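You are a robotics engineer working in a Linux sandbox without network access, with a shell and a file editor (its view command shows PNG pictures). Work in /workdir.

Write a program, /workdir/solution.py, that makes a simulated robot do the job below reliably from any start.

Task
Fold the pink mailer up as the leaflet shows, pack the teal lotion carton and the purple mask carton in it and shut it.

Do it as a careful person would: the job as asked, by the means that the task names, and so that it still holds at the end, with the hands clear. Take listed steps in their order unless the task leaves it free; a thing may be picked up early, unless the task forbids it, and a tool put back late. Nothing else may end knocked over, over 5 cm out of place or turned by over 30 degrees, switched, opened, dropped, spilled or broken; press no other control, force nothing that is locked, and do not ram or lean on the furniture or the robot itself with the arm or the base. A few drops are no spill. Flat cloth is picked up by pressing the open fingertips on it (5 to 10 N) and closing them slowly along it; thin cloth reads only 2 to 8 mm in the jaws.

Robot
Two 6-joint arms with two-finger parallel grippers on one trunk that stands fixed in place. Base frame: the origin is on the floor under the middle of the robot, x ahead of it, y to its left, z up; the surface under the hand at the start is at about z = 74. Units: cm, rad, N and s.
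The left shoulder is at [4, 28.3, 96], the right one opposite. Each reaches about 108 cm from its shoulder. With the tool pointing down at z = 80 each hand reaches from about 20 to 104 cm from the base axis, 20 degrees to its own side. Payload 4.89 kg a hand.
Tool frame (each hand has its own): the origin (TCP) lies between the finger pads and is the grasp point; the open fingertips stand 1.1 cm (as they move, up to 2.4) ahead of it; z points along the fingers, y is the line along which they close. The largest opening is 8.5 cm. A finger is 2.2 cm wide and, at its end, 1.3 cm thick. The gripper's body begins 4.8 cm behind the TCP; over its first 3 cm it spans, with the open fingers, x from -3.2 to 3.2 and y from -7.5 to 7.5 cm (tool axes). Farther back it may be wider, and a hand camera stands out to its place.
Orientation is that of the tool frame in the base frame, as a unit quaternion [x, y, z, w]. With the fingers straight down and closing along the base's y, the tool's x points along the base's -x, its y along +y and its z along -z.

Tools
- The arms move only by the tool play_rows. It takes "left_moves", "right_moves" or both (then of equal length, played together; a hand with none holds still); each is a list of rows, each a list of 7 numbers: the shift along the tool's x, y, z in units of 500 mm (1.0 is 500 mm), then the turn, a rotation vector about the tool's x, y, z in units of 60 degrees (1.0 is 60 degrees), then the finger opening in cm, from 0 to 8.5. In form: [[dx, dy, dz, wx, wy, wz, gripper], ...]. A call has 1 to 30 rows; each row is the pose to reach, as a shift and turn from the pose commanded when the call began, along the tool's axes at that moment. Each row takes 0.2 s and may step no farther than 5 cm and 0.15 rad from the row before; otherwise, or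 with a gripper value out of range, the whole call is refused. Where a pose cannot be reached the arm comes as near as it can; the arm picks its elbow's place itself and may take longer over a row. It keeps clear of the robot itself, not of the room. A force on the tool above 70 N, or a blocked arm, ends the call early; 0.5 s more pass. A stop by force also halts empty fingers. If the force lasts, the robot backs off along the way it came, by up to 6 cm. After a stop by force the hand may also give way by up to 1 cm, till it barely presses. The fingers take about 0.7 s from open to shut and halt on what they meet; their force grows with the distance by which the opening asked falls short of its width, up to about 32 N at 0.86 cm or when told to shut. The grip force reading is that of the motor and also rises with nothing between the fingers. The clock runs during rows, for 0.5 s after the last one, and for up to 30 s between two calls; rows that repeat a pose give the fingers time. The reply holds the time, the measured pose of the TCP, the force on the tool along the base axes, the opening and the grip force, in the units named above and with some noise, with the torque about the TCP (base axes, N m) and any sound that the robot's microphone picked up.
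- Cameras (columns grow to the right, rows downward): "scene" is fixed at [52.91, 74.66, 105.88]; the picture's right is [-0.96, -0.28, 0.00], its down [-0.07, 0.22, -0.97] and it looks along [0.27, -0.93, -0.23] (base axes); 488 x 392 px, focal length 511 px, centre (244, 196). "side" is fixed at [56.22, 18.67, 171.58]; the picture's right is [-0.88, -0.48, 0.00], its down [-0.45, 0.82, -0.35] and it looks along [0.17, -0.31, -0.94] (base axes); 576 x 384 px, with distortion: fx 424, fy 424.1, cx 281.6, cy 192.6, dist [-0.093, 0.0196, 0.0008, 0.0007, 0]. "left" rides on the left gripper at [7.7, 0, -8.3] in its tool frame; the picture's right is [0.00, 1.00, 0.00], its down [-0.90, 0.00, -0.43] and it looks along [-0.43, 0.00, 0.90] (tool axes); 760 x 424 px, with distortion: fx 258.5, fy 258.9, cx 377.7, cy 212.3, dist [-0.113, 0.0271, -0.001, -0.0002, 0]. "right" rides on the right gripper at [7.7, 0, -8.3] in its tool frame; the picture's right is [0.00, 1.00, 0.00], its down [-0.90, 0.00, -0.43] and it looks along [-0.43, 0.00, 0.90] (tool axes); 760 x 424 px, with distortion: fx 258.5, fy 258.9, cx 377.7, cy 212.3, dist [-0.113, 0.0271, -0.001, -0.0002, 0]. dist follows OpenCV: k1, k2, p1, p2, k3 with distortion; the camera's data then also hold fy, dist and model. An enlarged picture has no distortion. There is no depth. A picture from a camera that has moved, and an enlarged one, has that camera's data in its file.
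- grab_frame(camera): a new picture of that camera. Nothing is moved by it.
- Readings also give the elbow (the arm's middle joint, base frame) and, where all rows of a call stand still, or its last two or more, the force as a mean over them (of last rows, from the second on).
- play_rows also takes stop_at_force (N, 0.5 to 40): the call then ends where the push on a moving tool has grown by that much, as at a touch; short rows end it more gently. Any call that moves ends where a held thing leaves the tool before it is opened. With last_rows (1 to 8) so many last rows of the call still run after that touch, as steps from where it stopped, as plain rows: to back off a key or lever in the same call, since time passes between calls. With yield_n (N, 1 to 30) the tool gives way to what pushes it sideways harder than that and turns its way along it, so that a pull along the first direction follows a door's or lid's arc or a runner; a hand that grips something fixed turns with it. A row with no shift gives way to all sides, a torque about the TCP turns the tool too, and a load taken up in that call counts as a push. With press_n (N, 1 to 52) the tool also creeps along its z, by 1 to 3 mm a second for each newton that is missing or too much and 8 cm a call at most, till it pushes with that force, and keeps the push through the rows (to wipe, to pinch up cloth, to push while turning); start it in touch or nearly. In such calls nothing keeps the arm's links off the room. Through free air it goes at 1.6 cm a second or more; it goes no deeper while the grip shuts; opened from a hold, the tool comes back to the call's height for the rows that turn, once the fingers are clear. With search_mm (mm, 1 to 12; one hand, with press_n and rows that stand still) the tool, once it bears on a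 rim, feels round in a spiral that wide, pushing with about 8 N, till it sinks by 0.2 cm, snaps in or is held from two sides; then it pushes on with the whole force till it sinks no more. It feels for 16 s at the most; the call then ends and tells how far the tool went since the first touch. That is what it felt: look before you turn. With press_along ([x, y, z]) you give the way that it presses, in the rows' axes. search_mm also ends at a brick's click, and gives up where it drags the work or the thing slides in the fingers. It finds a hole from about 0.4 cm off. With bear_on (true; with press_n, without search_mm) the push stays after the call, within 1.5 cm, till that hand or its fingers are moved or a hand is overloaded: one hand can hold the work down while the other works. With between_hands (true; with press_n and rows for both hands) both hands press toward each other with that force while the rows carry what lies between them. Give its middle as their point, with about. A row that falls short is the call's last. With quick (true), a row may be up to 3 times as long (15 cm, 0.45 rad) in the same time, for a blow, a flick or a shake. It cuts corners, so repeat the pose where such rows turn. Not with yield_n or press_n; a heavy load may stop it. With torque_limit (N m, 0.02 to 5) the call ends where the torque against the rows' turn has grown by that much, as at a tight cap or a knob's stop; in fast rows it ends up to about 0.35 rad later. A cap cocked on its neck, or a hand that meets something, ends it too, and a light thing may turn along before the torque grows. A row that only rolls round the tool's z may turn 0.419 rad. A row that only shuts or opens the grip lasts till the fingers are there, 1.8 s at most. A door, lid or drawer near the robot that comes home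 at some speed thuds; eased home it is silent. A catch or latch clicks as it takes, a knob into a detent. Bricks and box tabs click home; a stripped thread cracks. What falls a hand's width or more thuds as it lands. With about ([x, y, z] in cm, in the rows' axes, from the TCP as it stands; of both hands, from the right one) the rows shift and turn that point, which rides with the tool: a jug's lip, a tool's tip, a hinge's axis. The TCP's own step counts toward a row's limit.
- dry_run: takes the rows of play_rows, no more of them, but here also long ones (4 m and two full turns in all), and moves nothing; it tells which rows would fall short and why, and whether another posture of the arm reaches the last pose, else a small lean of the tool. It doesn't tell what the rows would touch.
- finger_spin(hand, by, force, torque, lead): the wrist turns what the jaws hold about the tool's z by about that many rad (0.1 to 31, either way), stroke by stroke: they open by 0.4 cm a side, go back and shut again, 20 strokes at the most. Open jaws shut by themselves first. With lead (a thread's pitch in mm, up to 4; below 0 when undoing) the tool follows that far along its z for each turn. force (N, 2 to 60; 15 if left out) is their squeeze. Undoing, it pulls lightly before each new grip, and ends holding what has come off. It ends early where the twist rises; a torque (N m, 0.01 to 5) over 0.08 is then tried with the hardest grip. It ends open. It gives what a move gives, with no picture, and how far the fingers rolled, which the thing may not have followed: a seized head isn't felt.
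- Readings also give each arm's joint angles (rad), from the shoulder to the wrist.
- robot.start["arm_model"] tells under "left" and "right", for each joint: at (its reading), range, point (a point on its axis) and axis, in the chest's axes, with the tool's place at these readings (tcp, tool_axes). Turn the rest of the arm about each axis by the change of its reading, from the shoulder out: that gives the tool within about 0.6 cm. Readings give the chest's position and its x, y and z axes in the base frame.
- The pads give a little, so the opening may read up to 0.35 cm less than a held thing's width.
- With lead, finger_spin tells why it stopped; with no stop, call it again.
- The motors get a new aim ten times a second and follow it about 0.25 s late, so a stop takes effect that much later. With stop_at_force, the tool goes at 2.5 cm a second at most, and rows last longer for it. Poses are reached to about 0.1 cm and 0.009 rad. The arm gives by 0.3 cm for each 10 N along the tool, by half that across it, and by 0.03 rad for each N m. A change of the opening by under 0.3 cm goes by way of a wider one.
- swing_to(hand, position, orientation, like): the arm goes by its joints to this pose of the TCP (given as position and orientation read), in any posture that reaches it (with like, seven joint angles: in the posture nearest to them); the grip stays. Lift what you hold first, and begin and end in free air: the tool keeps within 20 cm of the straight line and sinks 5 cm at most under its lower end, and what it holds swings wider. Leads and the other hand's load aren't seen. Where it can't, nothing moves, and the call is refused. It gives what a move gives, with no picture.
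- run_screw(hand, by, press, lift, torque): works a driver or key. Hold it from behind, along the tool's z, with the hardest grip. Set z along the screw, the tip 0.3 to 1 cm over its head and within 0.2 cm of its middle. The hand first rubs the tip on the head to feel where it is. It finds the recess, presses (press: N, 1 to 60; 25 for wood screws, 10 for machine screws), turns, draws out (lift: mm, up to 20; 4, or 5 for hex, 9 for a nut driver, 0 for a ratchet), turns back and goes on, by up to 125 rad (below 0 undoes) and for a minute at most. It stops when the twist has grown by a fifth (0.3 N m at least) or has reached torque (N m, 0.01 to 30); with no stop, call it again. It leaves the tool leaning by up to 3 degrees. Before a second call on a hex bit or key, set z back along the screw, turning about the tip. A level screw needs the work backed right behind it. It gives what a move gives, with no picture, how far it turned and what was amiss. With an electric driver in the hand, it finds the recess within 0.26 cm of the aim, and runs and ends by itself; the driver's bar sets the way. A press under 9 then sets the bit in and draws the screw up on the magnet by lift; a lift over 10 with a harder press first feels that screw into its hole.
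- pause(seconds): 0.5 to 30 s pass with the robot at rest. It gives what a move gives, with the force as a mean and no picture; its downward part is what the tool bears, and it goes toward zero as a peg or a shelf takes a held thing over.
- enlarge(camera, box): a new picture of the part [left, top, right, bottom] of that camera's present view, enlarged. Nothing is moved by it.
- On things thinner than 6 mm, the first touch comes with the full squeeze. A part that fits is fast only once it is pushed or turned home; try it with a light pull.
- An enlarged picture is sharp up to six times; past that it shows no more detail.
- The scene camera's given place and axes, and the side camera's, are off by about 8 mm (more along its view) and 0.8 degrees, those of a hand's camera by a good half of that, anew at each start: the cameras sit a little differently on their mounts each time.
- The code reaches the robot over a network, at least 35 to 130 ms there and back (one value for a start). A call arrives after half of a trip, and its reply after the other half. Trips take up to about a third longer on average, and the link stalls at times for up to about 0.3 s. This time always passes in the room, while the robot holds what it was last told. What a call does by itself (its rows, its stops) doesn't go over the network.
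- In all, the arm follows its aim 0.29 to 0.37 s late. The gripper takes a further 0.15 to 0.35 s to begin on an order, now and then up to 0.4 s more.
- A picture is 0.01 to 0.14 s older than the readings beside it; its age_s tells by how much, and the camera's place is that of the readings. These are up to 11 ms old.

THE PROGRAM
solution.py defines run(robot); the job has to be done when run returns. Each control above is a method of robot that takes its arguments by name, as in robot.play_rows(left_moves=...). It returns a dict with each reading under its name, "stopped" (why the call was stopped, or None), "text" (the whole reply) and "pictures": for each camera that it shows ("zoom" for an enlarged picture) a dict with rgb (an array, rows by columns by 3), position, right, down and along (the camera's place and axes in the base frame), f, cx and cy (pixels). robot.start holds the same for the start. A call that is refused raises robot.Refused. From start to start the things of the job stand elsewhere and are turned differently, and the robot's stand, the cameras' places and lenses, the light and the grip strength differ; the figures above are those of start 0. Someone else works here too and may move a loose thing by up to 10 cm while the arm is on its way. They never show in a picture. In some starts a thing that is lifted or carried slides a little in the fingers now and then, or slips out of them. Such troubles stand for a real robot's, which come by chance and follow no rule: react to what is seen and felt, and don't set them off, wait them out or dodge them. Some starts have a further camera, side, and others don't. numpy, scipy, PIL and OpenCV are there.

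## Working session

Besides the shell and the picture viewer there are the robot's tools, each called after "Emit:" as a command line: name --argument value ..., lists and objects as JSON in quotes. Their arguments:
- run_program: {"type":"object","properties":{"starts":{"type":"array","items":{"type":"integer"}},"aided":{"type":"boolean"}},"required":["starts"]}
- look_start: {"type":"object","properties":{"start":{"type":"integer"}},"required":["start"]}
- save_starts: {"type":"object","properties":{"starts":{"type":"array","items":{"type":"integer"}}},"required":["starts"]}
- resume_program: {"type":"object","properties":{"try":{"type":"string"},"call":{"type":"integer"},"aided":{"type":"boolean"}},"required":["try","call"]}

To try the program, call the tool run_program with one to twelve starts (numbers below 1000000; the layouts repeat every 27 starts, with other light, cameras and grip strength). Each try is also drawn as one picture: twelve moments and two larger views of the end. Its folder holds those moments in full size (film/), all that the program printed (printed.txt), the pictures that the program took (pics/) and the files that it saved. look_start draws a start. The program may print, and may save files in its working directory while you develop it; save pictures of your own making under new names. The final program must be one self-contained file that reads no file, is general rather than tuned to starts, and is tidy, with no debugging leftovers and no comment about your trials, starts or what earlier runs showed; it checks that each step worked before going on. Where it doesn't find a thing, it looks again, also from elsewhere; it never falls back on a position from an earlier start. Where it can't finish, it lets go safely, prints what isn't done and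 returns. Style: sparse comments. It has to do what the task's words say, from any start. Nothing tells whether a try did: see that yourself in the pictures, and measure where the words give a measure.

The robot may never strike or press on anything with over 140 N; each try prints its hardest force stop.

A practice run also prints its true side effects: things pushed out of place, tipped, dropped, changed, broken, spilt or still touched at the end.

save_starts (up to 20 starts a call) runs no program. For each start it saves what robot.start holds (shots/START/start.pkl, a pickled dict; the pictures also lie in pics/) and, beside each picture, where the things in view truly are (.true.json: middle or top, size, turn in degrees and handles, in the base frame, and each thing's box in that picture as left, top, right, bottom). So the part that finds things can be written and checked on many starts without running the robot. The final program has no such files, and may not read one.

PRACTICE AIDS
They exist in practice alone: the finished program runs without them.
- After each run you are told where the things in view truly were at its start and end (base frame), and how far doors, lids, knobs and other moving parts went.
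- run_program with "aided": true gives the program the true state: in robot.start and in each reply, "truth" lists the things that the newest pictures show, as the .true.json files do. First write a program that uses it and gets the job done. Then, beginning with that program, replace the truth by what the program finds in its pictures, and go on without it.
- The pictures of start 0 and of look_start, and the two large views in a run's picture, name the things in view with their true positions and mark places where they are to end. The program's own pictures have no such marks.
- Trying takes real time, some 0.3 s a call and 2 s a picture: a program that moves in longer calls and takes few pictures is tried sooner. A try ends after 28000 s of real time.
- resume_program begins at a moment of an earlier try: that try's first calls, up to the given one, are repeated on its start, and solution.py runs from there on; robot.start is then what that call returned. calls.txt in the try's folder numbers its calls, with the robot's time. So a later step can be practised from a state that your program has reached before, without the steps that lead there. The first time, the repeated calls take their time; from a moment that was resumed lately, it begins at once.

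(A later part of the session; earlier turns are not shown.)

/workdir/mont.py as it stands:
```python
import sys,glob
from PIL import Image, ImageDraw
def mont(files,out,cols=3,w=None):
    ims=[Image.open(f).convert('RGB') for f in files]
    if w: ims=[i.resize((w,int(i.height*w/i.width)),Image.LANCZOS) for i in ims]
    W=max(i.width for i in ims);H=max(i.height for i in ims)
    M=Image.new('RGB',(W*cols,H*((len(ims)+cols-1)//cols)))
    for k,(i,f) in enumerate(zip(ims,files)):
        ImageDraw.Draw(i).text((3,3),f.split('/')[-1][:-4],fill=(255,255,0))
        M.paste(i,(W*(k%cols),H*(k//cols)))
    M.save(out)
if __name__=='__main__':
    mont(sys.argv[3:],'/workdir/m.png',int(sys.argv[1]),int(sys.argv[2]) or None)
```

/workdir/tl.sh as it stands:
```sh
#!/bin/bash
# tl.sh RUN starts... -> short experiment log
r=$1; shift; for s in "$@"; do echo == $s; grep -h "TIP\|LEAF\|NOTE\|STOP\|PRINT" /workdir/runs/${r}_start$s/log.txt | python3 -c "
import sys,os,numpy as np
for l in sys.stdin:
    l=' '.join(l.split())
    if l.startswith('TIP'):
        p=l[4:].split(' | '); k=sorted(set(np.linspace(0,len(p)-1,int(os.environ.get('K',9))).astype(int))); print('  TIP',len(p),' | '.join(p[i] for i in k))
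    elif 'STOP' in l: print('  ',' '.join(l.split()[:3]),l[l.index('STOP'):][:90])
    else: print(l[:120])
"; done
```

Emit:
run_program --starts '[0,4,13,14,17,18,23]' --aided true

```text
start 0: the program crashed; ended at 113 s after 52 calls; force stops 0; side effects: care box front is still touched; picture: runs/059_start0/film.png
truly, at the start (base frame, cm): pink mailer middle [77.7, -6.1, 74.3], turned -59.0 degrees; teal lotion carton middle [76.9, 20.4, 74.9], turned -165.0 degrees; pink mailer inside top [78.0, -5.9, 74.4], turned -59.0 degrees; purple mask carton middle [69.4, -35.1, 74.9], turned -21.0 degrees; pink mailer left inner wall middle [68.1, 9.8, 74.1], turned to 0.0 degrees (shut 90.0, open 0.0); pink mailer left wall top middle [69.8, 6.9, 74.1], turned to 0.1 degrees (shut 90.0, open 0.0); pink mailer right front ear middle [76.4, -19.5, 74.4], turned to -0.0 degrees (shut 90.0, open 0.0); pink mailer left outer wall middle [71.5, 4.0, 74.1], turned to 0.7 degrees (shut 90.0, open 0.0); pink mailer front wall middle [70.7, -10.4, 74.3], turned to 0.0 degrees (shut 90.0, open 0.0); pink mailer left front ear middle [65.2, -1.1, 74.2], turned to 0.9 degrees (shut 90.0, open 0.0); pink mailer left back ear middle [79.0, 7.2, 74.2], turned to 0.9 degrees (shut 90.0, open 0.0); teal colour bowl middle [70.3, -53.0, 76.6], turned 20.0 degrees; pink mailer right outer wall middle [83.9, -16.3, 74.4], turned to -0.6 degrees (shut 90.0, open 0.0); pink mailer right wall top middle [85.6, -19.2, 74.4], turned to -0.2 degrees (shut 90.0, open 0.0); pink mailer right inner wall middle [87.3, -22.0, 74.4], turned to -0.1 degrees (shut 90.0, open 0.0); clamp bar middle [78.0, 44.8, 75.4], turned 0.0 degrees
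truly, at the end (base frame, cm): pink mailer middle [58.2, -6.2, 74.2], turned -56.0 degrees; teal lotion carton middle [63.6, 19.6, 74.9], turned 171.0 degrees; pink mailer inside top [58.5, -5.9, 74.3], turned -56.0 degrees; purple mask carton middle [69.4, -35.1, 74.9], turned -21.0 degrees; pink mailer front wall middle [54.4, -8.8, 77.2], turned to 99.3 degrees (shut 90.0, open 0.0); pink mailer right front ear middle [60.4, -17.7, 77.0], turned to 0.1 degrees (shut 90.0, open 0.0); pink mailer right outer wall middle [64.9, -16.0, 74.2], turned to 0.4 degrees (shut 90.0, open 0.0); pink mailer right wall top middle [66.8, -18.8, 74.2], turned to 0.0 degrees (shut 90.0, open 0.0); pink mailer back wall middle [65.0, -1.6, 74.4], turned to 4.2 degrees (shut 90.0, open 0.0); pink mailer right back ear middle [70.9, -10.5, 74.4], turned to 0.1 degrees (shut 90.0, open 0.0); pink mailer right inner wall middle [68.7, -21.5, 74.2], turned to 0.2 degrees (shut 90.0, open 0.0); pink mailer left front ear middle [48.3, 0.1, 77.1], turned to 0.6 degrees (shut 90.0, open 0.0); pink mailer left outer wall middle [51.5, 3.7, 74.3], turned to 0.0 degrees (shut 90.0, open 0.0); pink mailer left lid wing middle [66.0, 11.1, 75.5], turned to 0.9 degrees (shut 90.0, open 0.0); pink mailer tuck flap middle [77.8, 7.1, 77.1], turned to 10.5 degrees (shut 90.0, open 0.0); mailer leaflet middle [87.3, 7.2, 88.2], turned -56.0 degrees
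truly, parts that move: pink mailer left inner wall turns from 90 (shut) to 0 (open) degrees: 0 at the start, 0 to 0 on the way, -0 at the end; pink mailer left wall top turns from 90 (shut) to 0 (open) degrees: 0.1 at the start, -0.1 to 0.1 on the way, -0.1 at the end; pink mailer right front ear turns from 90 (shut) to 0 (open) degrees: -0 at the start, -0 to 0.1 on the way, 0.1 at the end; pink mailer left outer wall turns from 90 (shut) to 0 (open) degrees: 0.7 at the start, -0.2 to 0.8 on the way, 0 at the end; pink mailer front wall turns from 90 (shut) to 0 (open) degrees: 0 at the start, 0 to 100.3 on the way, 99.3 at the end; pink mailer left front ear turns from 90 (shut) to 0 (open) degrees: 0.9 at the start, 0.6 to 0.9 on the way, 0.6 at the end; pink mailer left back ear turns from 90 (shut) to 0 (open) degrees: 0.9 at the start, 0.9 to 1.3 on the way, 0.9 at the end; pink mailer right outer wall turns from 90 (shut) to 0 (open) degrees: -0.6 at the start, -3.4 to 0.4 on the way, 0.4 at the end
the blank and the stand are not both seen

start 4: the program crashed; ended at 98 s after 50 calls; force stops 0; side effects: care box left side is still touched; care box left inner is still touched; care leaflet is still touched; care leaflet does not stay where it was left; picture: runs/059_start4/film.png
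truly, at the start (base frame, cm): pink mailer middle [73.4, -2.7, 74.2], turned -25.0 degrees; teal lotion carton middle [73.1, 35.2, 74.9], turned -97.0 degrees; pink mailer inside top [73.6, -2.4, 74.4], turned -25.0 degrees; purple mask carton middle [79.9, -31.2, 74.9], turned 82.0 degrees; pink mailer left lid wing middle [71.4, 16.2, 74.3], turned to -0.0 degrees (shut 90.0, open 0.0); pink mailer left back ear middle [67.2, 9.2, 74.3], turned to -0.0 degrees (shut 90.0, open 0.0); pink mailer left inner wall middle [56.7, 5.2, 74.3], turned to 0.0 degrees (shut 90.0, open 0.0); pink mailer left wall top middle [59.6, 3.8, 74.2], turned to 0.1 degrees (shut 90.0, open 0.0); pink mailer left outer wall middle [62.7, 2.4, 74.2], turned to 0.1 degrees (shut 90.0, open 0.0); pink mailer lid middle [80.4, 12.0, 74.3], turned to -0.5 degrees (shut 90.0, open 0.0); pink mailer back wall middle [77.0, 4.7, 74.3], turned to -1.1 degrees (shut 90.0, open 0.0); pink mailer front wall middle [69.9, -10.1, 74.2], turned to 1.1 degrees (shut 90.0, open 0.0); pink mailer tuck flap middle [83.7, 18.9, 74.2], turned to 0.0 degrees (shut 90.0, open 0.0); pink mailer left front ear middle [60.3, -5.4, 74.2], turned to 0.2 degrees (shut 90.0, open 0.0); clamp bar middle [73.0, 44.8, 75.4], turned 0.0 degrees; pink mailer right front ear middle [79.7, -14.6, 74.2], turned to 0.2 degrees (shut 90.0, open 0.0)
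truly, at the end (base frame, cm): pink mailer middle [55.4, -7.4, 75.7], turned -27.0 degrees; teal lotion carton middle [73.1, 35.2, 74.9], turned -97.0 degrees; pink mailer inside top [55.6, -7.0, 75.8], turned -27.0 degrees; purple mask carton middle [55.3, -25.1, 74.9], turned 31.0 degrees; pink mailer left inner wall middle [42.0, -0.6, 77.3], turned to 86.2 degrees (shut 90.0, open 0.0); pink mailer left wall top middle [41.8, -0.6, 74.2], turned to 14.0 degrees (shut 90.0, open 0.0); pink mailer left outer wall middle [44.9, -2.1, 74.2], turned to 7.5 degrees (shut 90.0, open 0.0); pink mailer left back ear middle [49.5, 4.6, 73.9], turned to 0.4 degrees (shut 90.0, open 0.0); mailer leaflet middle [80.0, -26.5, 89.0], turned -149.0 degrees; pink mailer left front ear middle [42.3, -9.8, 74.2], turned to 0.3 degrees (shut 90.0, open 0.0); pink mailer left lid wing middle [53.9, 11.6, 74.3], turned to 3.5 degrees (shut 90.0, open 0.0); pink mailer right inner wall middle [71.8, -15.6, 78.2], turned to -4.0 degrees (shut 90.0, open 0.0); pink mailer back wall middle [59.1, 0.0, 75.6], turned to 1.9 degrees (shut 90.0, open 0.0); pink mailer front wall middle [51.7, -14.7, 75.9], turned to 0.2 degrees (shut 90.0, open 0.0); pink mailer right wall top middle [68.9, -14.1, 78.0], turned to -3.2 degrees (shut 90.0, open 0.0); pink mailer right outer wall middle [65.9, -12.6, 77.5], turned to 0.7 degrees (shut 90.0, open 0.0)
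truly, parts that move: pink mailer left lid wing turns from 90 (shut) to 0 (open) degrees: -0 at the start, -0 to 3.5 on the way, 3.5 at the end; pink mailer left back ear turns from 90 (shut) to 0 (open) degrees: -0 at the start, -0 to 0.4 on the way, 0.4 at the end; pink mailer left inner wall turns from 90 (shut) to 0 (open) degrees: 0 at the start, 0 to 89.2 on the way, 86.2 at the end; pink mailer left wall top turns from 90 (shut) to 0 (open) degrees: 0.1 at the start, 0 to 14 on the way, 14 at the end; pink mailer left outer wall turns from 90 (shut) to 0 (open) degrees: 0.1 at the start, -0.2 to 7.9 on the way, 7.5 at the end; pink mailer lid turns from 90 (shut) to 0 (open) degrees: -0.5 at the start, -0.5 to 0.1 on the way, 0.1 at the end; pink mailer back wall turns from 90 (shut) to 0 (open) degrees: -1.1 at the start, -1.6 to 1.9 on the way, 1.9 at the end; pink mailer front wall turns from 90 (shut) to 0 (open) degrees: 1.1 at the start, 0.2 to 1.2 on the way, 0.2 at the end
the blank and the stand are not both seen

start 13: the program crashed; ended at 303 s after 117 calls; force stops 0; side effects: care box is still touched; care box front is still touched; picture: runs/059_start13/film.png
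truly, at the start (base frame, cm): pink mailer middle [77.7, 0.1, 74.2], turned -127.0 degrees; teal lotion carton middle [69.3, 29.1, 74.9], turned -63.0 degrees; pink mailer inside top [78.0, -0.1, 74.4], turned -127.0 degrees; purple mask carton middle [77.3, -27.7, 74.9], turned -30.0 degrees; pink mailer left front ear middle [77.7, 13.6, 74.2], turned to -0.0 degrees (shut 90.0, open 0.0); clamp bar middle [73.0, 54.8, 75.4], turned 0.0 degrees; teal colour bowl middle [65.3, -43.0, 76.6], turned 20.0 degrees; tint tray middle [67.5, -69.0, 76.6], turned -90.0 degrees; pink mailer front wall middle [71.1, 5.1, 74.2], turned to 0.1 degrees (shut 90.0, open 0.0); clamp bar middle [73.0, 59.0, 75.4], turned 0.0 degrees; bar rest middle [73.0, 59.0, 74.5], turned 0.0 degrees; pink mailer left wall top middle [86.9, 12.3, 74.2], turned to 0.2 degrees (shut 90.0, open 0.0); pink mailer left inner wall middle [88.9, 14.9, 74.2], turned to 0.4 degrees (shut 90.0, open 0.0); pink mailer left outer wall middle [84.8, 9.6, 74.2], turned to -0.7 degrees (shut 90.0, open 0.0)
truly, at the end (base frame, cm): pink mailer middle [63.2, 15.0, 74.2], turned -140.0 degrees; teal lotion carton middle [66.8, 32.3, 74.9], turned -61.0 degrees; pink mailer inside top [63.5, 14.7, 74.4], turned -140.0 degrees; purple mask carton middle [77.8, -28.6, 74.9], turned -27.0 degrees; pink mailer front wall middle [60.2, 18.7, 77.2], turned to 97.1 degrees (shut 90.0, open 0.0); pink mailer left front ear middle [68.4, 25.6, 77.1], turned to 0.3 degrees (shut 90.0, open 0.0); pink mailer left outer wall middle [72.3, 22.7, 74.2], turned to 0.3 degrees (shut 90.0, open 0.0); pink mailer left wall top middle [74.9, 24.9, 74.2], turned to 0.1 degrees (shut 90.0, open 0.0); pink mailer back wall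 middle [68.5, 8.8, 74.2], turned to 0.4 degrees (shut 90.0, open 0.0); pink mailer lid middle [73.7, 2.6, 74.3], turned to 1.6 degrees (shut 90.0, open 0.0); pink mailer left back ear middle [76.7, 15.8, 74.2], turned to 0.2 degrees (shut 90.0, open 0.0); pink mailer right front ear middle [52.0, 11.8, 77.1], turned to 0.6 degrees (shut 90.0, open 0.0); pink mailer left lid wing middle [81.3, 9.0, 74.3], turned to -0.4 degrees (shut 90.0, open 0.0); pink mailer left inner wall middle [77.5, 27.0, 74.2], turned to 0.3 degrees (shut 90.0, open 0.0); pink mailer right outer wall middle [54.1, 7.4, 74.2], turned to -0.2 degrees (shut 90.0, open 0.0); pink mailer tuck flap middle [78.6, -3.2, 74.7], turned to 4.3 degrees (shut 90.0, open 0.0)
truly, parts that move: pink mailer left front ear turns from 90 (shut) to 0 (open) degrees: -0 at the start, -0 to 0.4 on the way, 0.3 at the end; pink mailer front wall turns from 90 (shut) to 0 (open) degrees: 0.1 at the start, -0 to 99.8 on the way, 97.1 at the end; pink mailer left wall top turns from 90 (shut) to 0 (open) degrees: 0.2 at the start, 0.1 to 0.4 on the way, 0.1 at the end; pink mailer left inner wall turns from 90 (shut) to 0 (open) degrees: 0.4 at the start, 0.3 to 0.8 on the way, 0.3 at the end; pink mailer left outer wall turns from 90 (shut) to 0 (open) degrees: -0.7 at the start, -1.6 to 0.4 on the way, 0.3 at the end; pink mailer right inner wall turns from 90 (shut) to 0 (open) degrees: 0.1 at the start, 0.1 to 0.1 on the way, 0.1 at the end; pink mailer right wall top turns from 90 (shut) to 0 (open) degrees: 0.2 at the start, 0 to 0.2 on the way, 0 at the end; pink mailer right outer wall turns from 90 (shut) to 0 (open) degrees: -0.1 at the start, -1.2 to 0.6 on the way, -0.2 at the end
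a move was stopped: out of reach

start 14: the program crashed; ended at 81 s after 42 calls; force stops 0; side effects: care box right side is still touched; care box right roll is still touched; care box right inner is still touched; picture: runs/059_start14/film.png
truly, at the start (base frame, cm): pink mailer middle [81.1, 16.7, 74.2], turned 160.0 degrees; teal lotion carton middle [88.4, 36.0, 74.9], turned -43.0 degrees; pink mailer inside top [80.9, 16.3, 74.3], turned 160.0 degrees; purple mask carton middle [98.8, -16.2, 74.9], turned -4.0 degrees; pink mailer right inner wall middle [63.6, 23.1, 74.2], turned to -0.0 degrees (shut 90.0, open 0.0); pink mailer right wall top middle [66.7, 22.0, 74.2], turned to -0.0 degrees (shut 90.0, open 0.0); pink mailer right front ear middle [73.8, 27.9, 74.2], turned to -0.0 degrees (shut 90.0, open 0.0); pink mailer right outer wall middle [69.9, 20.8, 74.2], turned to -0.0 degrees (shut 90.0, open 0.0); pink mailer right back ear middle [68.2, 12.8, 74.2], turned to 0.1 degrees (shut 90.0, open 0.0); pink mailer front wall middle [83.9, 24.3, 74.2], turned to -0.2 degrees (shut 90.0, open 0.0); clamp bar middle [83.0, 59.8, 75.4], turned 0.0 degrees; pink mailer right lid wing middle [66.1, 4.9, 74.2], turned to 0.1 degrees (shut 90.0, open 0.0)
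truly, at the end (base frame, cm): pink mailer middle [68.3, 14.2, 74.2], turned 154.0 degrees; teal lotion carton middle [88.4, 36.0, 74.9], turned -43.0 degrees; pink mailer inside top [68.1, 13.8, 74.4], turned 154.0 degrees; purple mask carton middle [98.5, -17.0, 74.9], turned -6.0 degrees; pink mailer right inner wall middle [54.6, 20.7, 77.1], turned to 87.6 degrees (shut 90.0, open 0.0); pink mailer right wall top middle [54.5, 20.8, 74.1], turned to 13.6 degrees (shut 90.0, open 0.0); pink mailer right outer wall middle [57.5, 19.4, 74.1], turned to -1.3 degrees (shut 90.0, open 0.0); pink mailer right front ear middle [62.1, 26.1, 74.3], turned to 0.0 degrees (shut 90.0, open 0.0); pink mailer left front ear middle [81.4, 16.8, 74.4], turned to 0.6 degrees (shut 90.0, open 0.0); pink mailer right back ear middle [55.1, 11.6, 74.1], turned to 0.5 degrees (shut 90.0, open 0.0); pink mailer left outer wall middle [79.0, 9.1, 74.2], turned to -0.4 degrees (shut 90.0, open 0.0); mailer leaflet middle [93.2, 7.1, 87.3], turned -101.0 degrees; pink mailer left wall top middle [82.0, 7.6, 74.3], turned to 5.6 degrees (shut 90.0, open 0.0); pink mailer front wall middle [71.8, 21.6, 74.4], turned to -0.0 degrees (shut 90.0, open 0.0); pink mailer left inner wall middle [85.0, 6.2, 74.5], turned to -1.6 degrees (shut 90.0, open 0.0); pink mailer back wall middle [64.7, 6.8, 74.2], turned to 0.9 degrees (shut 90.0, open 0.0)
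truly, parts that move: pink mailer right inner wall turns from 90 (shut) to 0 (open) degrees: -0 at the start, -0 to 87.6 on the way, 87.6 at the end; pink mailer right wall top turns from 90 (shut) to 0 (open) degrees: -0 at the start, -0 to 15.3 on the way, 13.6 at the end; pink mailer right front ear turns from 90 (shut) to 0 (open) degrees: -0 at the start, -1.2 to 0.9 on the way, 0 at the end; pink mailer right outer wall turns from 90 (shut) to 0 (open) degrees: -0 at the start, -1.3 to 4.2 on the way, -1.3 at the end; pink mailer right back ear turns from 90 (shut) to 0 (open) degrees: 0.1 at the start, 0.1 to 0.5 on the way, 0.5 at the end; pink mailer front wall turns from 90 (shut) to 0 (open) degrees: -0.2 at the start, -1 to -0 on the way, -0 at the end; pink mailer right lid wing turns from 90 (shut) to 0 (open) degrees: 0.1 at the start, 0.1 to 0.4 on the way, 0.4 at the end; pink mailer tuck flap turns from 90 (shut) to 0 (open) degrees: 0 at the start, -0.4 to 0.4 on the way, 0.4 at the end
a move was stopped: out of reach

start 17: the program crashed; ended at 81 s after 42 calls; force stops 0; side effects: care box is still touched; care box front is still touched; picture: runs/059_start17/film.png
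truly, at the start (base frame, cm): pink mailer middle [79.0, 14.4, 74.3], turned -81.0 degrees; teal lotion carton middle [70.0, 39.8, 74.9], turned -93.0 degrees; pink mailer inside top [79.4, 14.5, 74.4], turned -81.0 degrees; purple mask carton middle [67.3, -12.7, 74.9], turned -46.0 degrees; pink mailer left inner wall middle [76.1, 32.8, 74.3], turned to -0.0 degrees (shut 90.0, open 0.0); pink mailer left front ear middle [69.4, 23.8, 74.2], turned to -0.0 degrees (shut 90.0, open 0.0); pink mailer left wall top middle [76.6, 29.5, 74.3], turned to -0.1 degrees (shut 90.0, open 0.0); clamp bar middle [78.0, 59.8, 75.4], turned 0.0 degrees; pink mailer right front ear middle [72.6, 2.5, 74.2], turned to 0.1 degrees (shut 90.0, open 0.0); pink mailer left outer wall middle [77.1, 26.2, 74.3], turned to -0.4 degrees (shut 90.0, open 0.0); clamp bar middle [78.0, 64.0, 75.4], turned 0.0 degrees; bar rest middle [78.0, 64.0, 74.5], turned 0.0 degrees; clamp bar middle [78.0, 68.2, 75.4], turned 0.0 degrees; pink mailer front wall middle [70.9, 13.1, 74.2], turned to 0.0 degrees (shut 90.0, open 0.0); pink mailer right inner wall middle [81.8, -4.0, 74.2], turned to -0.0 degrees (shut 90.0, open 0.0); pink mailer right wall top middle [81.3, -0.7, 74.2], turned to -0.0 degrees (shut 90.0, open 0.0)
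truly, at the end (base frame, cm): pink mailer middle [69.4, 14.5, 74.2], turned -76.0 degrees; teal lotion carton middle [67.8, 41.8, 74.9], turned -120.0 degrees; pink mailer inside top [69.8, 14.6, 74.3], turned -76.0 degrees; purple mask carton middle [67.1, -12.9, 74.9], turned -44.0 degrees; pink mailer front wall middle [64.8, 13.3, 77.2], turned to 99.1 degrees (shut 90.0, open 0.0); pink mailer right front ear middle [67.4, 2.9, 77.0], turned to 0.4 degrees (shut 90.0, open 0.0); pink mailer right outer wall middle [72.3, 2.9, 74.2], turned to 0.3 degrees (shut 90.0, open 0.0); pink mailer right wall top middle [73.1, -0.4, 74.2], turned to 0.2 degrees (shut 90.0, open 0.0); pink mailer right back ear middle [79.8, 6.0, 74.2], turned to 0.1 degrees (shut 90.0, open 0.0); pink mailer back wall middle [77.3, 16.5, 74.3], turned to 1.9 degrees (shut 90.0, open 0.0); pink mailer right lid wing middle [87.5, 8.8, 74.3], turned to 1.0 degrees (shut 90.0, open 0.0); pink mailer lid middle [85.1, 18.4, 74.3], turned to -2.5 degrees (shut 90.0, open 0.0); pink mailer right inner wall middle [73.9, -3.6, 74.2], turned to 0.3 degrees (shut 90.0, open 0.0); pink mailer left front ear middle [62.2, 23.8, 77.1], turned to 0.3 degrees (shut 90.0, open 0.0); pink mailer left outer wall middle [66.5, 26.0, 74.2], turned to -0.2 degrees (shut 90.0, open 0.0); mailer leaflet middle [96.3, 0.3, 87.3], turned -98.0 degrees
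truly, parts that move: pink mailer left inner wall turns from 90 (shut) to 0 (open) degrees: -0 at the start, -0 to 0.9 on the way, 0.5 at the end; pink mailer left front ear turns from 90 (shut) to 0 (open) degrees: -0 at the start, -0 to 0.3 on the way, 0.3 at the end; pink mailer left wall top turns from 90 (shut) to 0 (open) degrees: -0.1 at the start, -0.1 to 0.6 on the way, 0.4 at the end; pink mailer right front ear turns from 90 (shut) to 0 (open) degrees: 0.1 at the start, 0.1 to 0.4 on the way, 0.4 at the end; pink mailer left outer wall turns from 90 (shut) to 0 (open) degrees: -0.4 at the start, -1.8 to 0.3 on the way, -0.2 at the end; pink mailer front wall turns from 90 (shut) to 0 (open) degrees: 0 at the start, 0 to 99.6 on the way, 99.1 at the end; pink mailer right inner wall turns from 90 (shut) to 0 (open) degrees: -0 at the start, -0 to 0.7 on the way, 0.3 at the end; pink mailer right wall top turns from 90 (shut) to 0 (open) degrees: -0 at the start, -0 to 0.4 on the way, 0.2 at the end
a move was stopped: out of reach

start 18: the program crashed; ended at 358 s after 138 calls; force stops 1, the hardest at 70 N; side effects: none; picture: runs/059_start18/film.png
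truly, at the start (base frame, cm): pink mailer middle [79.7, -14.8, 74.3], turned -17.0 degrees; teal lotion carton middle [72.8, 18.6, 74.9], turned -29.0 degrees; pink mailer inside top [79.8, -14.4, 74.4], turned -17.0 degrees; purple mask carton middle [70.1, -33.6, 74.9], turned -5.0 degrees; pink mailer left lid wing middle [75.0, 3.6, 74.5], turned to -0.0 degrees (shut 90.0, open 0.0); pink mailer left inner wall middle [61.9, -9.4, 74.3], turned to -0.0 degrees (shut 90.0, open 0.0); pink mailer left back ear middle [71.8, -4.0, 74.4], turned to -0.0 degrees (shut 90.0, open 0.0); pink mailer left wall top middle [65.1, -10.4, 74.3], turned to -0.0 degrees (shut 90.0, open 0.0); teal colour bowl middle [65.3, -48.0, 76.6], turned 20.0 degrees; pink mailer left front ear middle [67.1, -19.4, 74.2], turned to 0.0 degrees (shut 90.0, open 0.0); pink mailer left outer wall middle [68.3, -11.4, 74.3], turned to -0.0 degrees (shut 90.0, open 0.0); pink mailer front wall middle [77.3, -22.6, 74.2], turned to 0.6 degrees (shut 90.0, open 0.0); pink mailer lid middle [84.4, 0.7, 74.5], turned to -0.0 degrees (shut 90.0, open 0.0); pink mailer tuck flap middle [86.7, 8.0, 74.5], turned to -0.0 degrees (shut 90.0, open 0.0); pink mailer back wall middle [82.1, -7.0, 74.4], turned to -0.4 degrees (shut 90.0, open 0.0); pink colour bowl middle [82.3, -49.0, 76.6], turned -20.0 degrees
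truly, at the end (base frame, cm): pink mailer middle [65.9, -14.0, 74.2], turned -15.0 degrees; teal lotion carton middle [72.8, 18.6, 74.9], turned -29.0 degrees; pink mailer inside top [66.0, -13.6, 74.4], turned -15.0 degrees; purple mask carton middle [70.1, -33.6, 74.9], turned -5.0 degrees; pink mailer left front ear middle [53.4, -18.9, 74.3], turned to 0.1 degrees (shut 90.0, open 0.0); pink mailer front wall middle [63.8, -21.9, 74.3], turned to -0.1 degrees (shut 90.0, open 0.0); pink mailer left inner wall middle [49.3, -9.4, 76.8], turned to 50.9 degrees (shut 90.0, open 0.0); pink mailer left outer wall middle [54.4, -10.9, 74.2], turned to 0.6 degrees (shut 90.0, open 0.0); pink mailer left wall top middle [51.2, -10.0, 74.3], turned to 5.4 degrees (shut 90.0, open 0.0); pink mailer right front ear middle [74.1, -24.6, 74.3], turned to 0.4 degrees (shut 90.0, open 0.0); pink mailer left lid wing middle [60.7, 4.3, 74.2], turned to 1.2 degrees (shut 90.0, open 0.0); pink mailer left back ear middle [57.7, -3.4, 74.2], turned to 1.2 degrees (shut 90.0, open 0.0); teal colour bowl middle [65.3, -48.0, 76.6], turned 20.0 degrees; pink mailer back wall middle [68.1, -6.1, 74.2], turned to 0.5 degrees (shut 90.0, open 0.0); pink mailer tuck flap middle [72.3, 9.0, 74.2], turned to 0.7 degrees (shut 90.0, open 0.0); pink mailer right outer wall middle [77.4, -17.2, 74.2], turned to 0.5 degrees (shut 90.0, open 0.0)
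truly, parts that move: pink mailer left lid wing turns from 90 (shut) to 0 (open) degrees: -0 at the start, -0 to 1.4 on the way, 1.2 at the end; pink mailer left inner wall turns from 90 (shut) to 0 (open) degrees: -0 at the start, -0 to 91.9 on the way, 50.9 at the end; pink mailer left back ear turns from 90 (shut) to 0 (open) degrees: -0 at the start, -0 to 1.4 on the way, 1.2 at the end; pink mailer left wall top turns from 90 (shut) to 0 (open) degrees: -0 at the start, -0 to 16.4 on the way, 5.4 at the end; pink mailer left front ear turns from 90 (shut) to 0 (open) degrees: 0 at the start, 0 to 0.2 on the way, 0.1 at the end; pink mailer left outer wall turns from 90 (shut) to 0 (open) degrees: -0 at the start, -3.9 to 2.3 on the way, 0.6 at the end; pink mailer front wall turns from 90 (shut) to 0 (open) degrees: 0.6 at the start, -0.1 to 1.3 on the way, -0.1 at the end; pink mailer lid turns from 90 (shut) to 0 (open) degrees: -0 at the start, -0.6 to 1.4 on the way, 0 at the end
caught

start 23: the program crashed; ended at 117 s after 61 calls; force stops 0; side effects: care box is still touched; care box front is still touched; picture: runs/059_start23/film.png
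truly, at the start (base frame, cm): pink mailer middle [80.5, 20.6, 74.3], turned -137.0 degrees; teal lotion carton middle [70.3, 46.1, 74.9], turned 68.0 degrees; pink mailer inside top [80.8, 20.3, 74.5], turned -137.0 degrees; purple mask carton middle [67.7, -4.5, 74.9], turned -128.0 degrees; clamp bar middle [73.0, 54.8, 75.4], turned 0.0 degrees; pink mailer right inner wall middle [66.8, 8.0, 74.2], turned to 0.1 degrees (shut 90.0, open 0.0); clamp bar middle [73.0, 59.0, 75.4], turned 0.0 degrees; bar rest middle [73.0, 59.0, 74.5], turned 0.0 degrees; pink mailer right wall top middle [69.2, 10.2, 74.2], turned to 0.1 degrees (shut 90.0, open 0.0); pink mailer front wall middle [75.0, 26.6, 74.3], turned to 0.0 degrees (shut 90.0, open 0.0); clamp bar middle [73.0, 63.2, 75.4], turned 0.0 degrees; pink mailer right front ear middle [67.1, 19.2, 74.2], turned to 1.1 degrees (shut 90.0, open 0.0); pink mailer right outer wall middle [71.7, 12.5, 74.2], turned to 1.0 degrees (shut 90.0, open 0.0); pink mailer left front ear middle [82.9, 33.8, 74.5], turned to -0.0 degrees (shut 90.0, open 0.0); pink mailer right back ear middle [78.0, 7.3, 74.2], turned to 1.2 degrees (shut 90.0, open 0.0); pink mailer right lid wing middle [84.2, 1.9, 74.2], turned to 0.7 degrees (shut 90.0, open 0.0)
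truly, at the end (base frame, cm): pink mailer middle [70.0, 25.7, 74.2], turned -140.0 degrees; teal lotion carton middle [71.8, 48.1, 74.9], turned 72.0 degrees; pink mailer inside top [70.3, 25.4, 74.3], turned -140.0 degrees; purple mask carton middle [64.4, -7.4, 74.9], turned -123.0 degrees; pink mailer front wall middle [67.1, 29.3, 77.1], turned to 99.4 degrees (shut 90.0, open 0.0); pink mailer left front ear middle [75.3, 36.2, 77.0], turned to 0.6 degrees (shut 90.0, open 0.0); pink mailer left outer wall middle [79.2, 33.3, 74.2], turned to 0.5 degrees (shut 90.0, open 0.0); pink mailer left back ear middle [83.5, 26.4, 74.2], turned to 0.5 degrees (shut 90.0, open 0.0); pink mailer left wall top middle [81.8, 35.5, 74.2], turned to -0.2 degrees (shut 90.0, open 0.0); pink mailer back wall middle [75.3, 19.4, 74.2], turned to 0.1 degrees (shut 90.0, open 0.0); pink mailer left lid wing middle [88.1, 19.6, 74.4], turned to 2.8 degrees (shut 90.0, open 0.0); pink mailer lid middle [80.4, 13.2, 74.2], turned to 0.9 degrees (shut 90.0, open 0.0); pink mailer left inner wall middle [84.3, 37.6, 74.2], turned to 0.0 degrees (shut 90.0, open 0.0); pink mailer right front ear middle [58.8, 22.5, 77.0], turned to 0.2 degrees (shut 90.0, open 0.0); pink mailer tuck flap middle [85.3, 7.3, 74.3], turned to -2.3 degrees (shut 90.0, open 0.0); pink mailer right outer wall middle [60.9, 18.1, 74.2], turned to 0.1 degrees (shut 90.0, open 0.0)
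truly, parts that move: pink mailer right inner wall turns from 90 (shut) to 0 (open) degrees: 0.1 at the start, -0.2 to 0.2 on the way, 0.1 at the end; pink mailer right wall top turns from 90 (shut) to 0 (open) degrees: 0.1 at the start, -0.2 to 0.2 on the way, -0.1 at the end; pink mailer front wall turns from 90 (shut) to 0 (open) degrees: 0 at the start, -1.3 to 99.5 on the way, 99.4 at the end; pink mailer right front ear turns from 90 (shut) to 0 (open) degrees: 1.1 at the start, 0.2 to 1.1 on the way, 0.2 at the end; pink mailer right outer wall turns from 90 (shut) to 0 (open) degrees: 1 at the start, -0.9 to 1.3 on the way, 0.1 at the end; pink mailer left front ear turns from 90 (shut) to 0 (open) degrees: -0 at the start, -0.1 to 0.6 on the way, 0.6 at the end; pink mailer right back ear turns from 90 (shut) to 0 (open) degrees: 1.2 at the start, 0.3 to 1.7 on the way, 1.1 at the end; pink mailer right lid wing turns from 90 (shut) to 0 (open) degrees: 0.7 at the start, -1.3 to 0.9 on the way, -0.1 at the end
a move was stopped: out of reach
```

```bash
cd /workdir; K=5 ./tl.sh 059 0 4 13 14 17 18 23 | grep -v "as much as was asked\|left the tool\|NOTE draw" | cut -c1-260
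```

```text
== 0
LEAF True [0.88] [100.24 -0.56] -88.5 [-4.2 3.5]
LEAF True [0.9] [84.20 0.83] -86.1 [-4.4 3.8]
LEAF True [0.95] [80.84 0.92] -84.3 [-4.3 3.8]
NOTE lead [-0. 0.2 0. ]
LEAF True [0.9] [84.46 1.58] -83.3 [-4.4 4. ]
NOTE held right t 82 [ 5. -0.1 0.3] skew 26 [ 2.3 28.9 -0.1]
NOTE stop 11.5 lever -12.4
  TIP 6 t2 1.91 A6,3 g0.39 M-0.6 B2 | t5 2.82 A23,8 g0.39 M-0.6 B5 | t7 3.32 A33,12 g0.39 M-0.6 B5 | t10 3.66 A41,14 g0.45 M-0.6 B5 | t21 4.21 A50,18 g0.71 M-0.6 B6
LEAF False [0.42] [85.66 1.58] -83.3 None
== 4
LEAF True [0.84] [92.62 -15.94] -88.8 [-5.5 3.2]
LEAF True [0.92] [87.73 -15.84] -86.3 [-5.2 4.6]
LEAF True [0.93] [85.49 -15.64] -84.7 [-5.4 5. ]
NOTE lead [ 0.3 -1. 0. ]
LEAF True [0.8] [88.09 -16.29] -84.5 [-5.4 5.3]
NOTE held left t 74 [-1.2 0. 0.4] skew -21 [ 0.1 33.1 -0.1]
NOTE stop -15.5 lever 6.4
  TIP 5 t2 0.50 A13,2 g0.31 M0.0 B3 | t5 1.19 A25,4 g0.26 M0.4 B3 | t7 3.17 A23,3 g0.32 M0.5 B5 | t9 5.43 A25,3 g0.41 M0.7 B9 | t15 13.09 A29,-1 g0.31 M-0.1 B13
== 13
LEAF True [0.86] [97.29 9.88] -90.0 [14.9 5.1]
LEAF True [0.91] [85.03 5.80] -101.3 [14.9 5.4]
LEAF True [0.89] [73.61 5.18] -105.2 [14.9 5.3]
NOTE lead [-0.4 -0.2 0. ]
LEAF True [0.79] [77.21 4.68] -106.5 [14.9 5.7]
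NOTE held left t 76 [-5. 0.1 0.4] skew -34 [-7.7 23.7 -0.1]
NOTE stop 5.6 lever 5.6
  TIP 5 t2 0.86 A13,6 g0.31 M-0.0 B3 | t4 1.46 A26,11 g0.31 M-0.1 B6 | t7 1.92 A33,14 g0.57 M-0.0 B7 | t9 2.49 A39,16 g0.71 M0.0 B8 | t15 4.85 A43,17 g3.53 M0.3 B9
LEAF True [0.91] [85.06 8.10] -108.6 [15. 5.6]
NOTE held left t 101 [-4.4 0.1 0.9] skew -31 [-7.9 24. -0.1]
NOTE stop 6.6 lever 4.9
  TIP 5 t2 0.77 A13,5 g0.27 M0.1 B3 | t4 1.51 A25,9 g0.31 M0.0 B6 | t7 2.18 A33,12 g0.62 M0.1 B8 | t9 2.85 A38,13 g1.02 M0.1 B8 | t15 4.94 A33,11 g3.17 M0.4 B7
LEAF True [0.84] [85.99 11.60] -111.6 [15.1 5.8]
NOTE held left t 125 [-2.7 0.2 1.2] skew -28 [-7.8 24. -0.1]
NOTE stop 8.2 lever 3.4
  TIP 3 t2 1.00 A12,5 g0.28 M0.1 B4 | t4 1.77 A24,10 g0.55 M0.1 B6 | t10 3.31 A30,10 g1.96 M0.1 B8
LEAF True [0.87] [87.71 14.33] -112.6 [15.2 6. ]
NOTE held left t 143 [-1.6 0.2 1.2] skew -27 [-7.7 24.1 -0.1]
NOTE stop 6.4 lever 5.2
  TIP 5 t2 0.81 A13,5 g0.28 M0.1 B3 | t8 1.93 A27,9 g0.28 M0.1 B6 | t14 2.14 A29,8 g0.40 M0.1 B4 | t19 2.23 A30,8 g0.40 M0.1 B4 | t25 2.29 A30,9 g0.40 M0.2 B3
LEAF True [0.77] [88.25 15.52] -117.8 [15.2 6.5]
NOTE held left t 183 [-4.3 0.1 0.4] skew -22 [-7.6 23.9 -0.1]
NOTE stop 6.6 lever 5.1
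  TIP 6 t2 0.56 A13,5 g0.30 M-0.0 B3 | t8 1.43 A27,11 g0.33 M0.1 B6 | t14 1.62 A29,10 g0.33 M0.1 B6 | t19 1.76 A30,9 g0.40 M0.2 B6 | t30 1.99 A30,8 g0.40 M0.2 B6
LEAF True [0.72] [88.90 16.19] -122.1 [15.4 6.7]
NOTE held left t 222 [-4.3 0. 0.4] skew -17 [-7.5 24. -0.1]
NOTE stop 6.7 lever 5.2
  TIP 6 t2 0.73 A12,4 g0.33 M-0.1 B2 | t8 1.59 A27,10 g0.37 M0.1 B4 | t14 1.74 A30,9 g0.41 M0.1 B4 | t19 1.86 A30,9 g0.41 M0.1 B5 | t30 2.03 A30,8 g0.41 M0.1 B5
LEAF True [0.74] [89.34 16.67] -127.0 [15.5 7. ]
NOTE held left t 261 [-4.2 0. 0.4] skew -13 [-7.5 24. -0.1]
NOTE stop 6.8 lever 5.1
  TIP 6 t2 0.79 A12,4 g0.32 M-0.1 B2 | t8 1.54 A27,10 g0.36 M0.1 B5 | t14 1.78 A30,9 g0.41 M0.1 B5 | t19 1.88 A30,8 g0.41 M0.1 B5 | t30 2.00 A30,8 g0.41 M0.1 B5
LEAF True [0.78] [89.86 17.03] -132.1 [15.6 7.2]
NOTE held left t 300 [-4.2 0.1 0.4] skew -8 [-7.6 24.1 -0.1]
== 14
LEAF True [0.81] [99.34 12.43] -98.5 [2.3 3.7]
LEAF True [0.97] [96.92 12.09] -98.9 [2.1 4.6]
LEAF True [0.96] [93.48 11.63] -99.2 [2. 4.9]
NOTE lead [ 0.1 -2.6 0. ]
LEAF True [0.75] [94.94 8.54] -100.6 [1.9 5.5]
NOTE held left t 76 [-1.7 -0.3 0.4] skew -16 [ 0.1 32.7 -0.1]
== 17
LEAF True [0.88] [95.20 -0.27] -102.6 [-12.7 7.8]
LEAF True [0.89] [85.44 0.74] -99.4 [-12.7 7.7]
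LEAF True [0.9] [79.42 1.14] -97.5 [-12.6 7.7]
NOTE lead [-0.1 0. 0. ]
LEAF True [0.87] [82.29 1.80] -96.9 [-12.5 7.7]
NOTE held right t 77 [ 4.9 -0. 0.3] skew 22 [ 5.3 23.5 -0.1]
== 18
LEAF True [0.88] [98.66 -3.23] -87.8 [16.3 2.4]
   #14 t29 slide:1123 STOP stopped in row 11 (right hand): the force on the tool passed its limit at 70 N (the r
LEAF True [0.97] [94.95 -3.42] -86.1 [15.3 2.1]
LEAF True [0.89] [87.98 -2.68] -87.8 [16.5 2.6]
NOTE lead [ 0.2 -0.1 0. ]
LEAF True [0.84] [89.00 -2.75] -87.9 [16.8 3.1]
NOTE held left t 76 [-1.2 -0.1 0.4] skew -18 [-0.8 35.1 -0.1]
NOTE stop 0.9 lever 12.4
  TIP 7 t2 0.58 A14,4 g0.31 M0.1 B3 | t5 1.30 A26,7 g0.31 M0.1 B5 | t9 2.71 A38,11 g0.51 M0.2 B7 | t15 4.59 A45,13 g0.64 M0.3 B9 | t26 7.86 A46,12 g0.28 M0.5 B14
LEAF True [0.82] [86.44 -5.70] -120.8 [16.8 3.6]
NOTE held left t 112 [-0.9 -0.1 0.4] skew 13 [-1. 34.5 -0.1]
NOTE stop 15.5 lever 4.5
  TIP 12 t2 0.66 A14,1 g0.29 M-0.1 B4 | t7 1.44 A35,1 g0.29 M0.0 B9 | t21 2.43 A50,0 g0.41 M-0.0 B12 | t38 2.84 A50,0 g0.57 M-0.1 B14 | t55 3.19 A45,-1 g0.79 M-0.2 B15
LEAF True [0.83] [92.22 -3.98] -117.3 [17.2 2.8]
NOTE held left t 177 [-1.1 -0.2 1. ] skew 12 [-1. 35.1 -0.1]
NOTE stop 15.5 lever 4.9
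  TIP 7 t2 0.54 A14,1 g0.33 M0.0 B4 | t5 1.08 A27,1 g0.28 M0.1 B7 | t9 1.87 A40,1 g0.56 M0.1 B12 | t15 2.31 A44,0 g0.86 M0.1 B14 | t26 2.59 A35,-0 g1.28 M0.3 B14
LEAF True [0.72] [91.54 -3.06] -116.8 [17.1 3.2]
NOTE held left t 212 [-1.1 -0.2 1.6] skew 12 [-1.3 34.7 -0.1]
NOTE stop 15.5 lever 4.8
  TIP 3 t2 0.70 A14,1 g0.33 M0.0 B3 | t8 1.27 A28,1 g0.33 M0.0 B7 | t14 1.33 A30,1 g0.33 M0.0 B7
LEAF True [0.71] [91.73 -2.67] -117.2 [17.1 3.5]
NOTE held left t 234 [-1.1 -0.2 1.6] skew 13 [-1.4 34.4 -0.1]
NOTE stop 15.5 lever 4.8
  TIP 3 t2 0.66 A13,1 g0.32 M-0.0 B3 | t8 1.30 A28,1 g0.37 M0.0 B6 | t14 1.36 A30,1 g0.40 M0.0 B7
LEAF True [0.72] [91.97 -2.52] -118.0 [17.2 3.7]
NOTE held left t 256 [-1.1 -0.2 1.6] skew 13 [-1.4 34.2 -0.1]
NOTE stop 15.5 lever 4.9
  TIP 3 t2 0.78 A14,1 g0.32 M-0.1 B3 | t8 1.37 A28,1 g0.36 M-0.0 B6 | t14 1.43 A30,0 g0.36 M-0.0 B7
LEAF True [0.71] [92.10 -2.34] -118.6 [17.3 4. ]
NOTE held left t 278 [-1.1 -0.2 1.7] skew 14 [-1.5 34. -0.1]
NOTE stop 15.5 lever 4.9
  TIP 4 t2 0.52 A14,1 g0.32 M-0.1 B4 | t8 1.14 A28,1 g0.36 M0.0 B7 | t14 1.23 A30,0 g0.40 M-0.1 B9 | t19 1.24 A30,0 g0.40 M-0.1 B9
LEAF True [0.73] [92.35 -2.10] -118.8 [17.4 4.2]
NOTE held left t 305 [-1.1 -0.2 1.8] skew 14 [-1.5 33.8 -0.1]
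NOTE stop 15.5 lever 5.0
  TIP 3 t2 0.61 A14,1 g0.33 M-0.0 B4 | t8 1.25 A28,1 g0.39 M-0.1 B7 | t14 1.28 A30,0 g0.43 M-0.0 B7
LEAF True [0.74] [92.47 -2.10] -119.7 [17.5 4.5]
NOTE held left t 327 [-1.1 -0.2 1.9] skew 15 [-1.6 33.6 -0.1]
NOTE stop 15.5 lever 5.0
  TIP 3 t2 0.62 A14,1 g0.29 M-0.0 B4 | t8 1.25 A28,1 g0.36 M-0.0 B7 | t14 1.29 A30,0 g0.36 M-0.0 B7
LEAF True [0.73] [92.52 -1.95] -120.2 [17.6 4.8]
NOTE held left t 348 [-1.2 -0.2 1.8] skew 15 [-1.7 33.4 -0.1]
LEAF True [0.96] [92.06 -2.07] -119.5 [17.2 4.6]
== 23
LEAF True [0.79] [101.90 7.98] -90.2 [-2.3 1.4]
LEAF True [0.81] [83.84 6.81] -89.3 [-7.7 0.4]
LEAF True [0.84] [78.45 8.25] -83.3 [-7.9 0.9]
LEAF True [0.81] [76.40 10.12] -80.6 [-7.8 1.1]
LEAF True [0.78] [74.40 11.21] -77.8 [-8.1 1.6]
NOTE lead [1.6 2. 0. ]
LEAF True [0.71] [77.40 12.06] -70.2 [-8.6 3. ]
NOTE held left t 111 [-4.6 0.2 0.3] skew -69 [-10.4 22.1 -0.1]
```

```bash
cd /workdir; python3 mont.py 2 700 $(ls runs/059_start0/pics/*.png | tail -1) $(ls runs/059_start4/pics/*.png | tail -1) $(ls runs/059_start18/pics/*right.png | tail -3 | head -1) $(ls runs/059_start13/pics/*right.png | tail -1); ls runs/059_start18/pics | tr '\n' ' ' | sed 's/[0-9]*_[a-z]*.json//g'; grep -c . runs/059_start18/log.txt; grep "strain" runs/059_start18/log.txt | head -22 | cut -d'|' -f2
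```

```text
 000_left.png  000_right.png  000_scene.png  000_side.png  002_left.png  003_right.png  006_left.png  007_right.png  010_left.png  011_right.png  021_left.png  023_right.png  033_left.png  034_right.png  037_left.png  038_right.png  051_right.png  069_right.png  094_right.png  110_right.png  120_right.png  129_right.png  139_right.png  149_right.png  158_right.png  168_right.png  173_left.png  174_right.png 193
 [68.1, -15.1, 74.2] -16 t1 lo=2 lt=13 li=82   
 [67.5, -15.1, 74.3] -16 t1 lo=2 lt=12 ri=3 li=82   
 [66.8, -15.1, 74.3] -15 t1 lo=1 lt=11 ri=3 li=83   
 [66.2, -15.1, 74.4] -15 t1 lo=1 lt=9 ri=3 li=81   
 [64.6, -15.0, 74.4] -15 t1 rt=1 lt=7 ri=2 li=82   
 [63.0, -14.9, 74.4] -14 t1 rt=1 lt=7 ri=2 li=82   
 [61.2, -14.8, 74.4] -14 t1 lt=9 ri=2 li=85   
 [67.4, -15.2, 74.3] -16 t1 lo=2 lt=11 ri=3 li=84   
 [66.9, -15.1, 74.4] -16 t1 lo=1 lt=9 ri=3 li=85   
 [66.7, -15.1, 74.5] -16 t1 lt=8 ri=3 li=85   
 [66.5, -15.0, 74.5] -16 t1 lt=8 ri=3 li=85   
 [66.1, -15.0, 74.6] -16 t2 lt=6 ri=3 li=84   
 [65.9, -15.0, 74.5] -16 t2 lt=6 ri=3 li=84   
 [65.7, -15.0, 74.5] -16 t1 lt=6 ri=3 li=84   
 [65.6, -15.0, 74.5] -16 t2 lt=6 ri=3 li=83   
 [65.5, -15.0, 74.5] -16 t1 lt=6 ri=3 li=83   
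 [65.3, -15.0, 74.5] -16 t1 lt=6 ri=3 li=82   
 [65.2, -15.1, 74.4] -16 t1 lt=6 ri=3 li=80   
 [65.2, -15.1, 74.3] -17 t1 lt=6 ri=3 li=80   
 [66.7, -14.7, 74.2] -15 t1 lbe=1 lo=1 lt=8 ri=3 li=83 lw=1   
 [66.2, -14.6, 74.4] -15 t1 lbe=1 lt=7 ri=3 li=82 lw=1   
 [65.8, -14.7, 74.4] -15 t1 lbe=1 lt=6 ri=3 li=82 lw=1   
```

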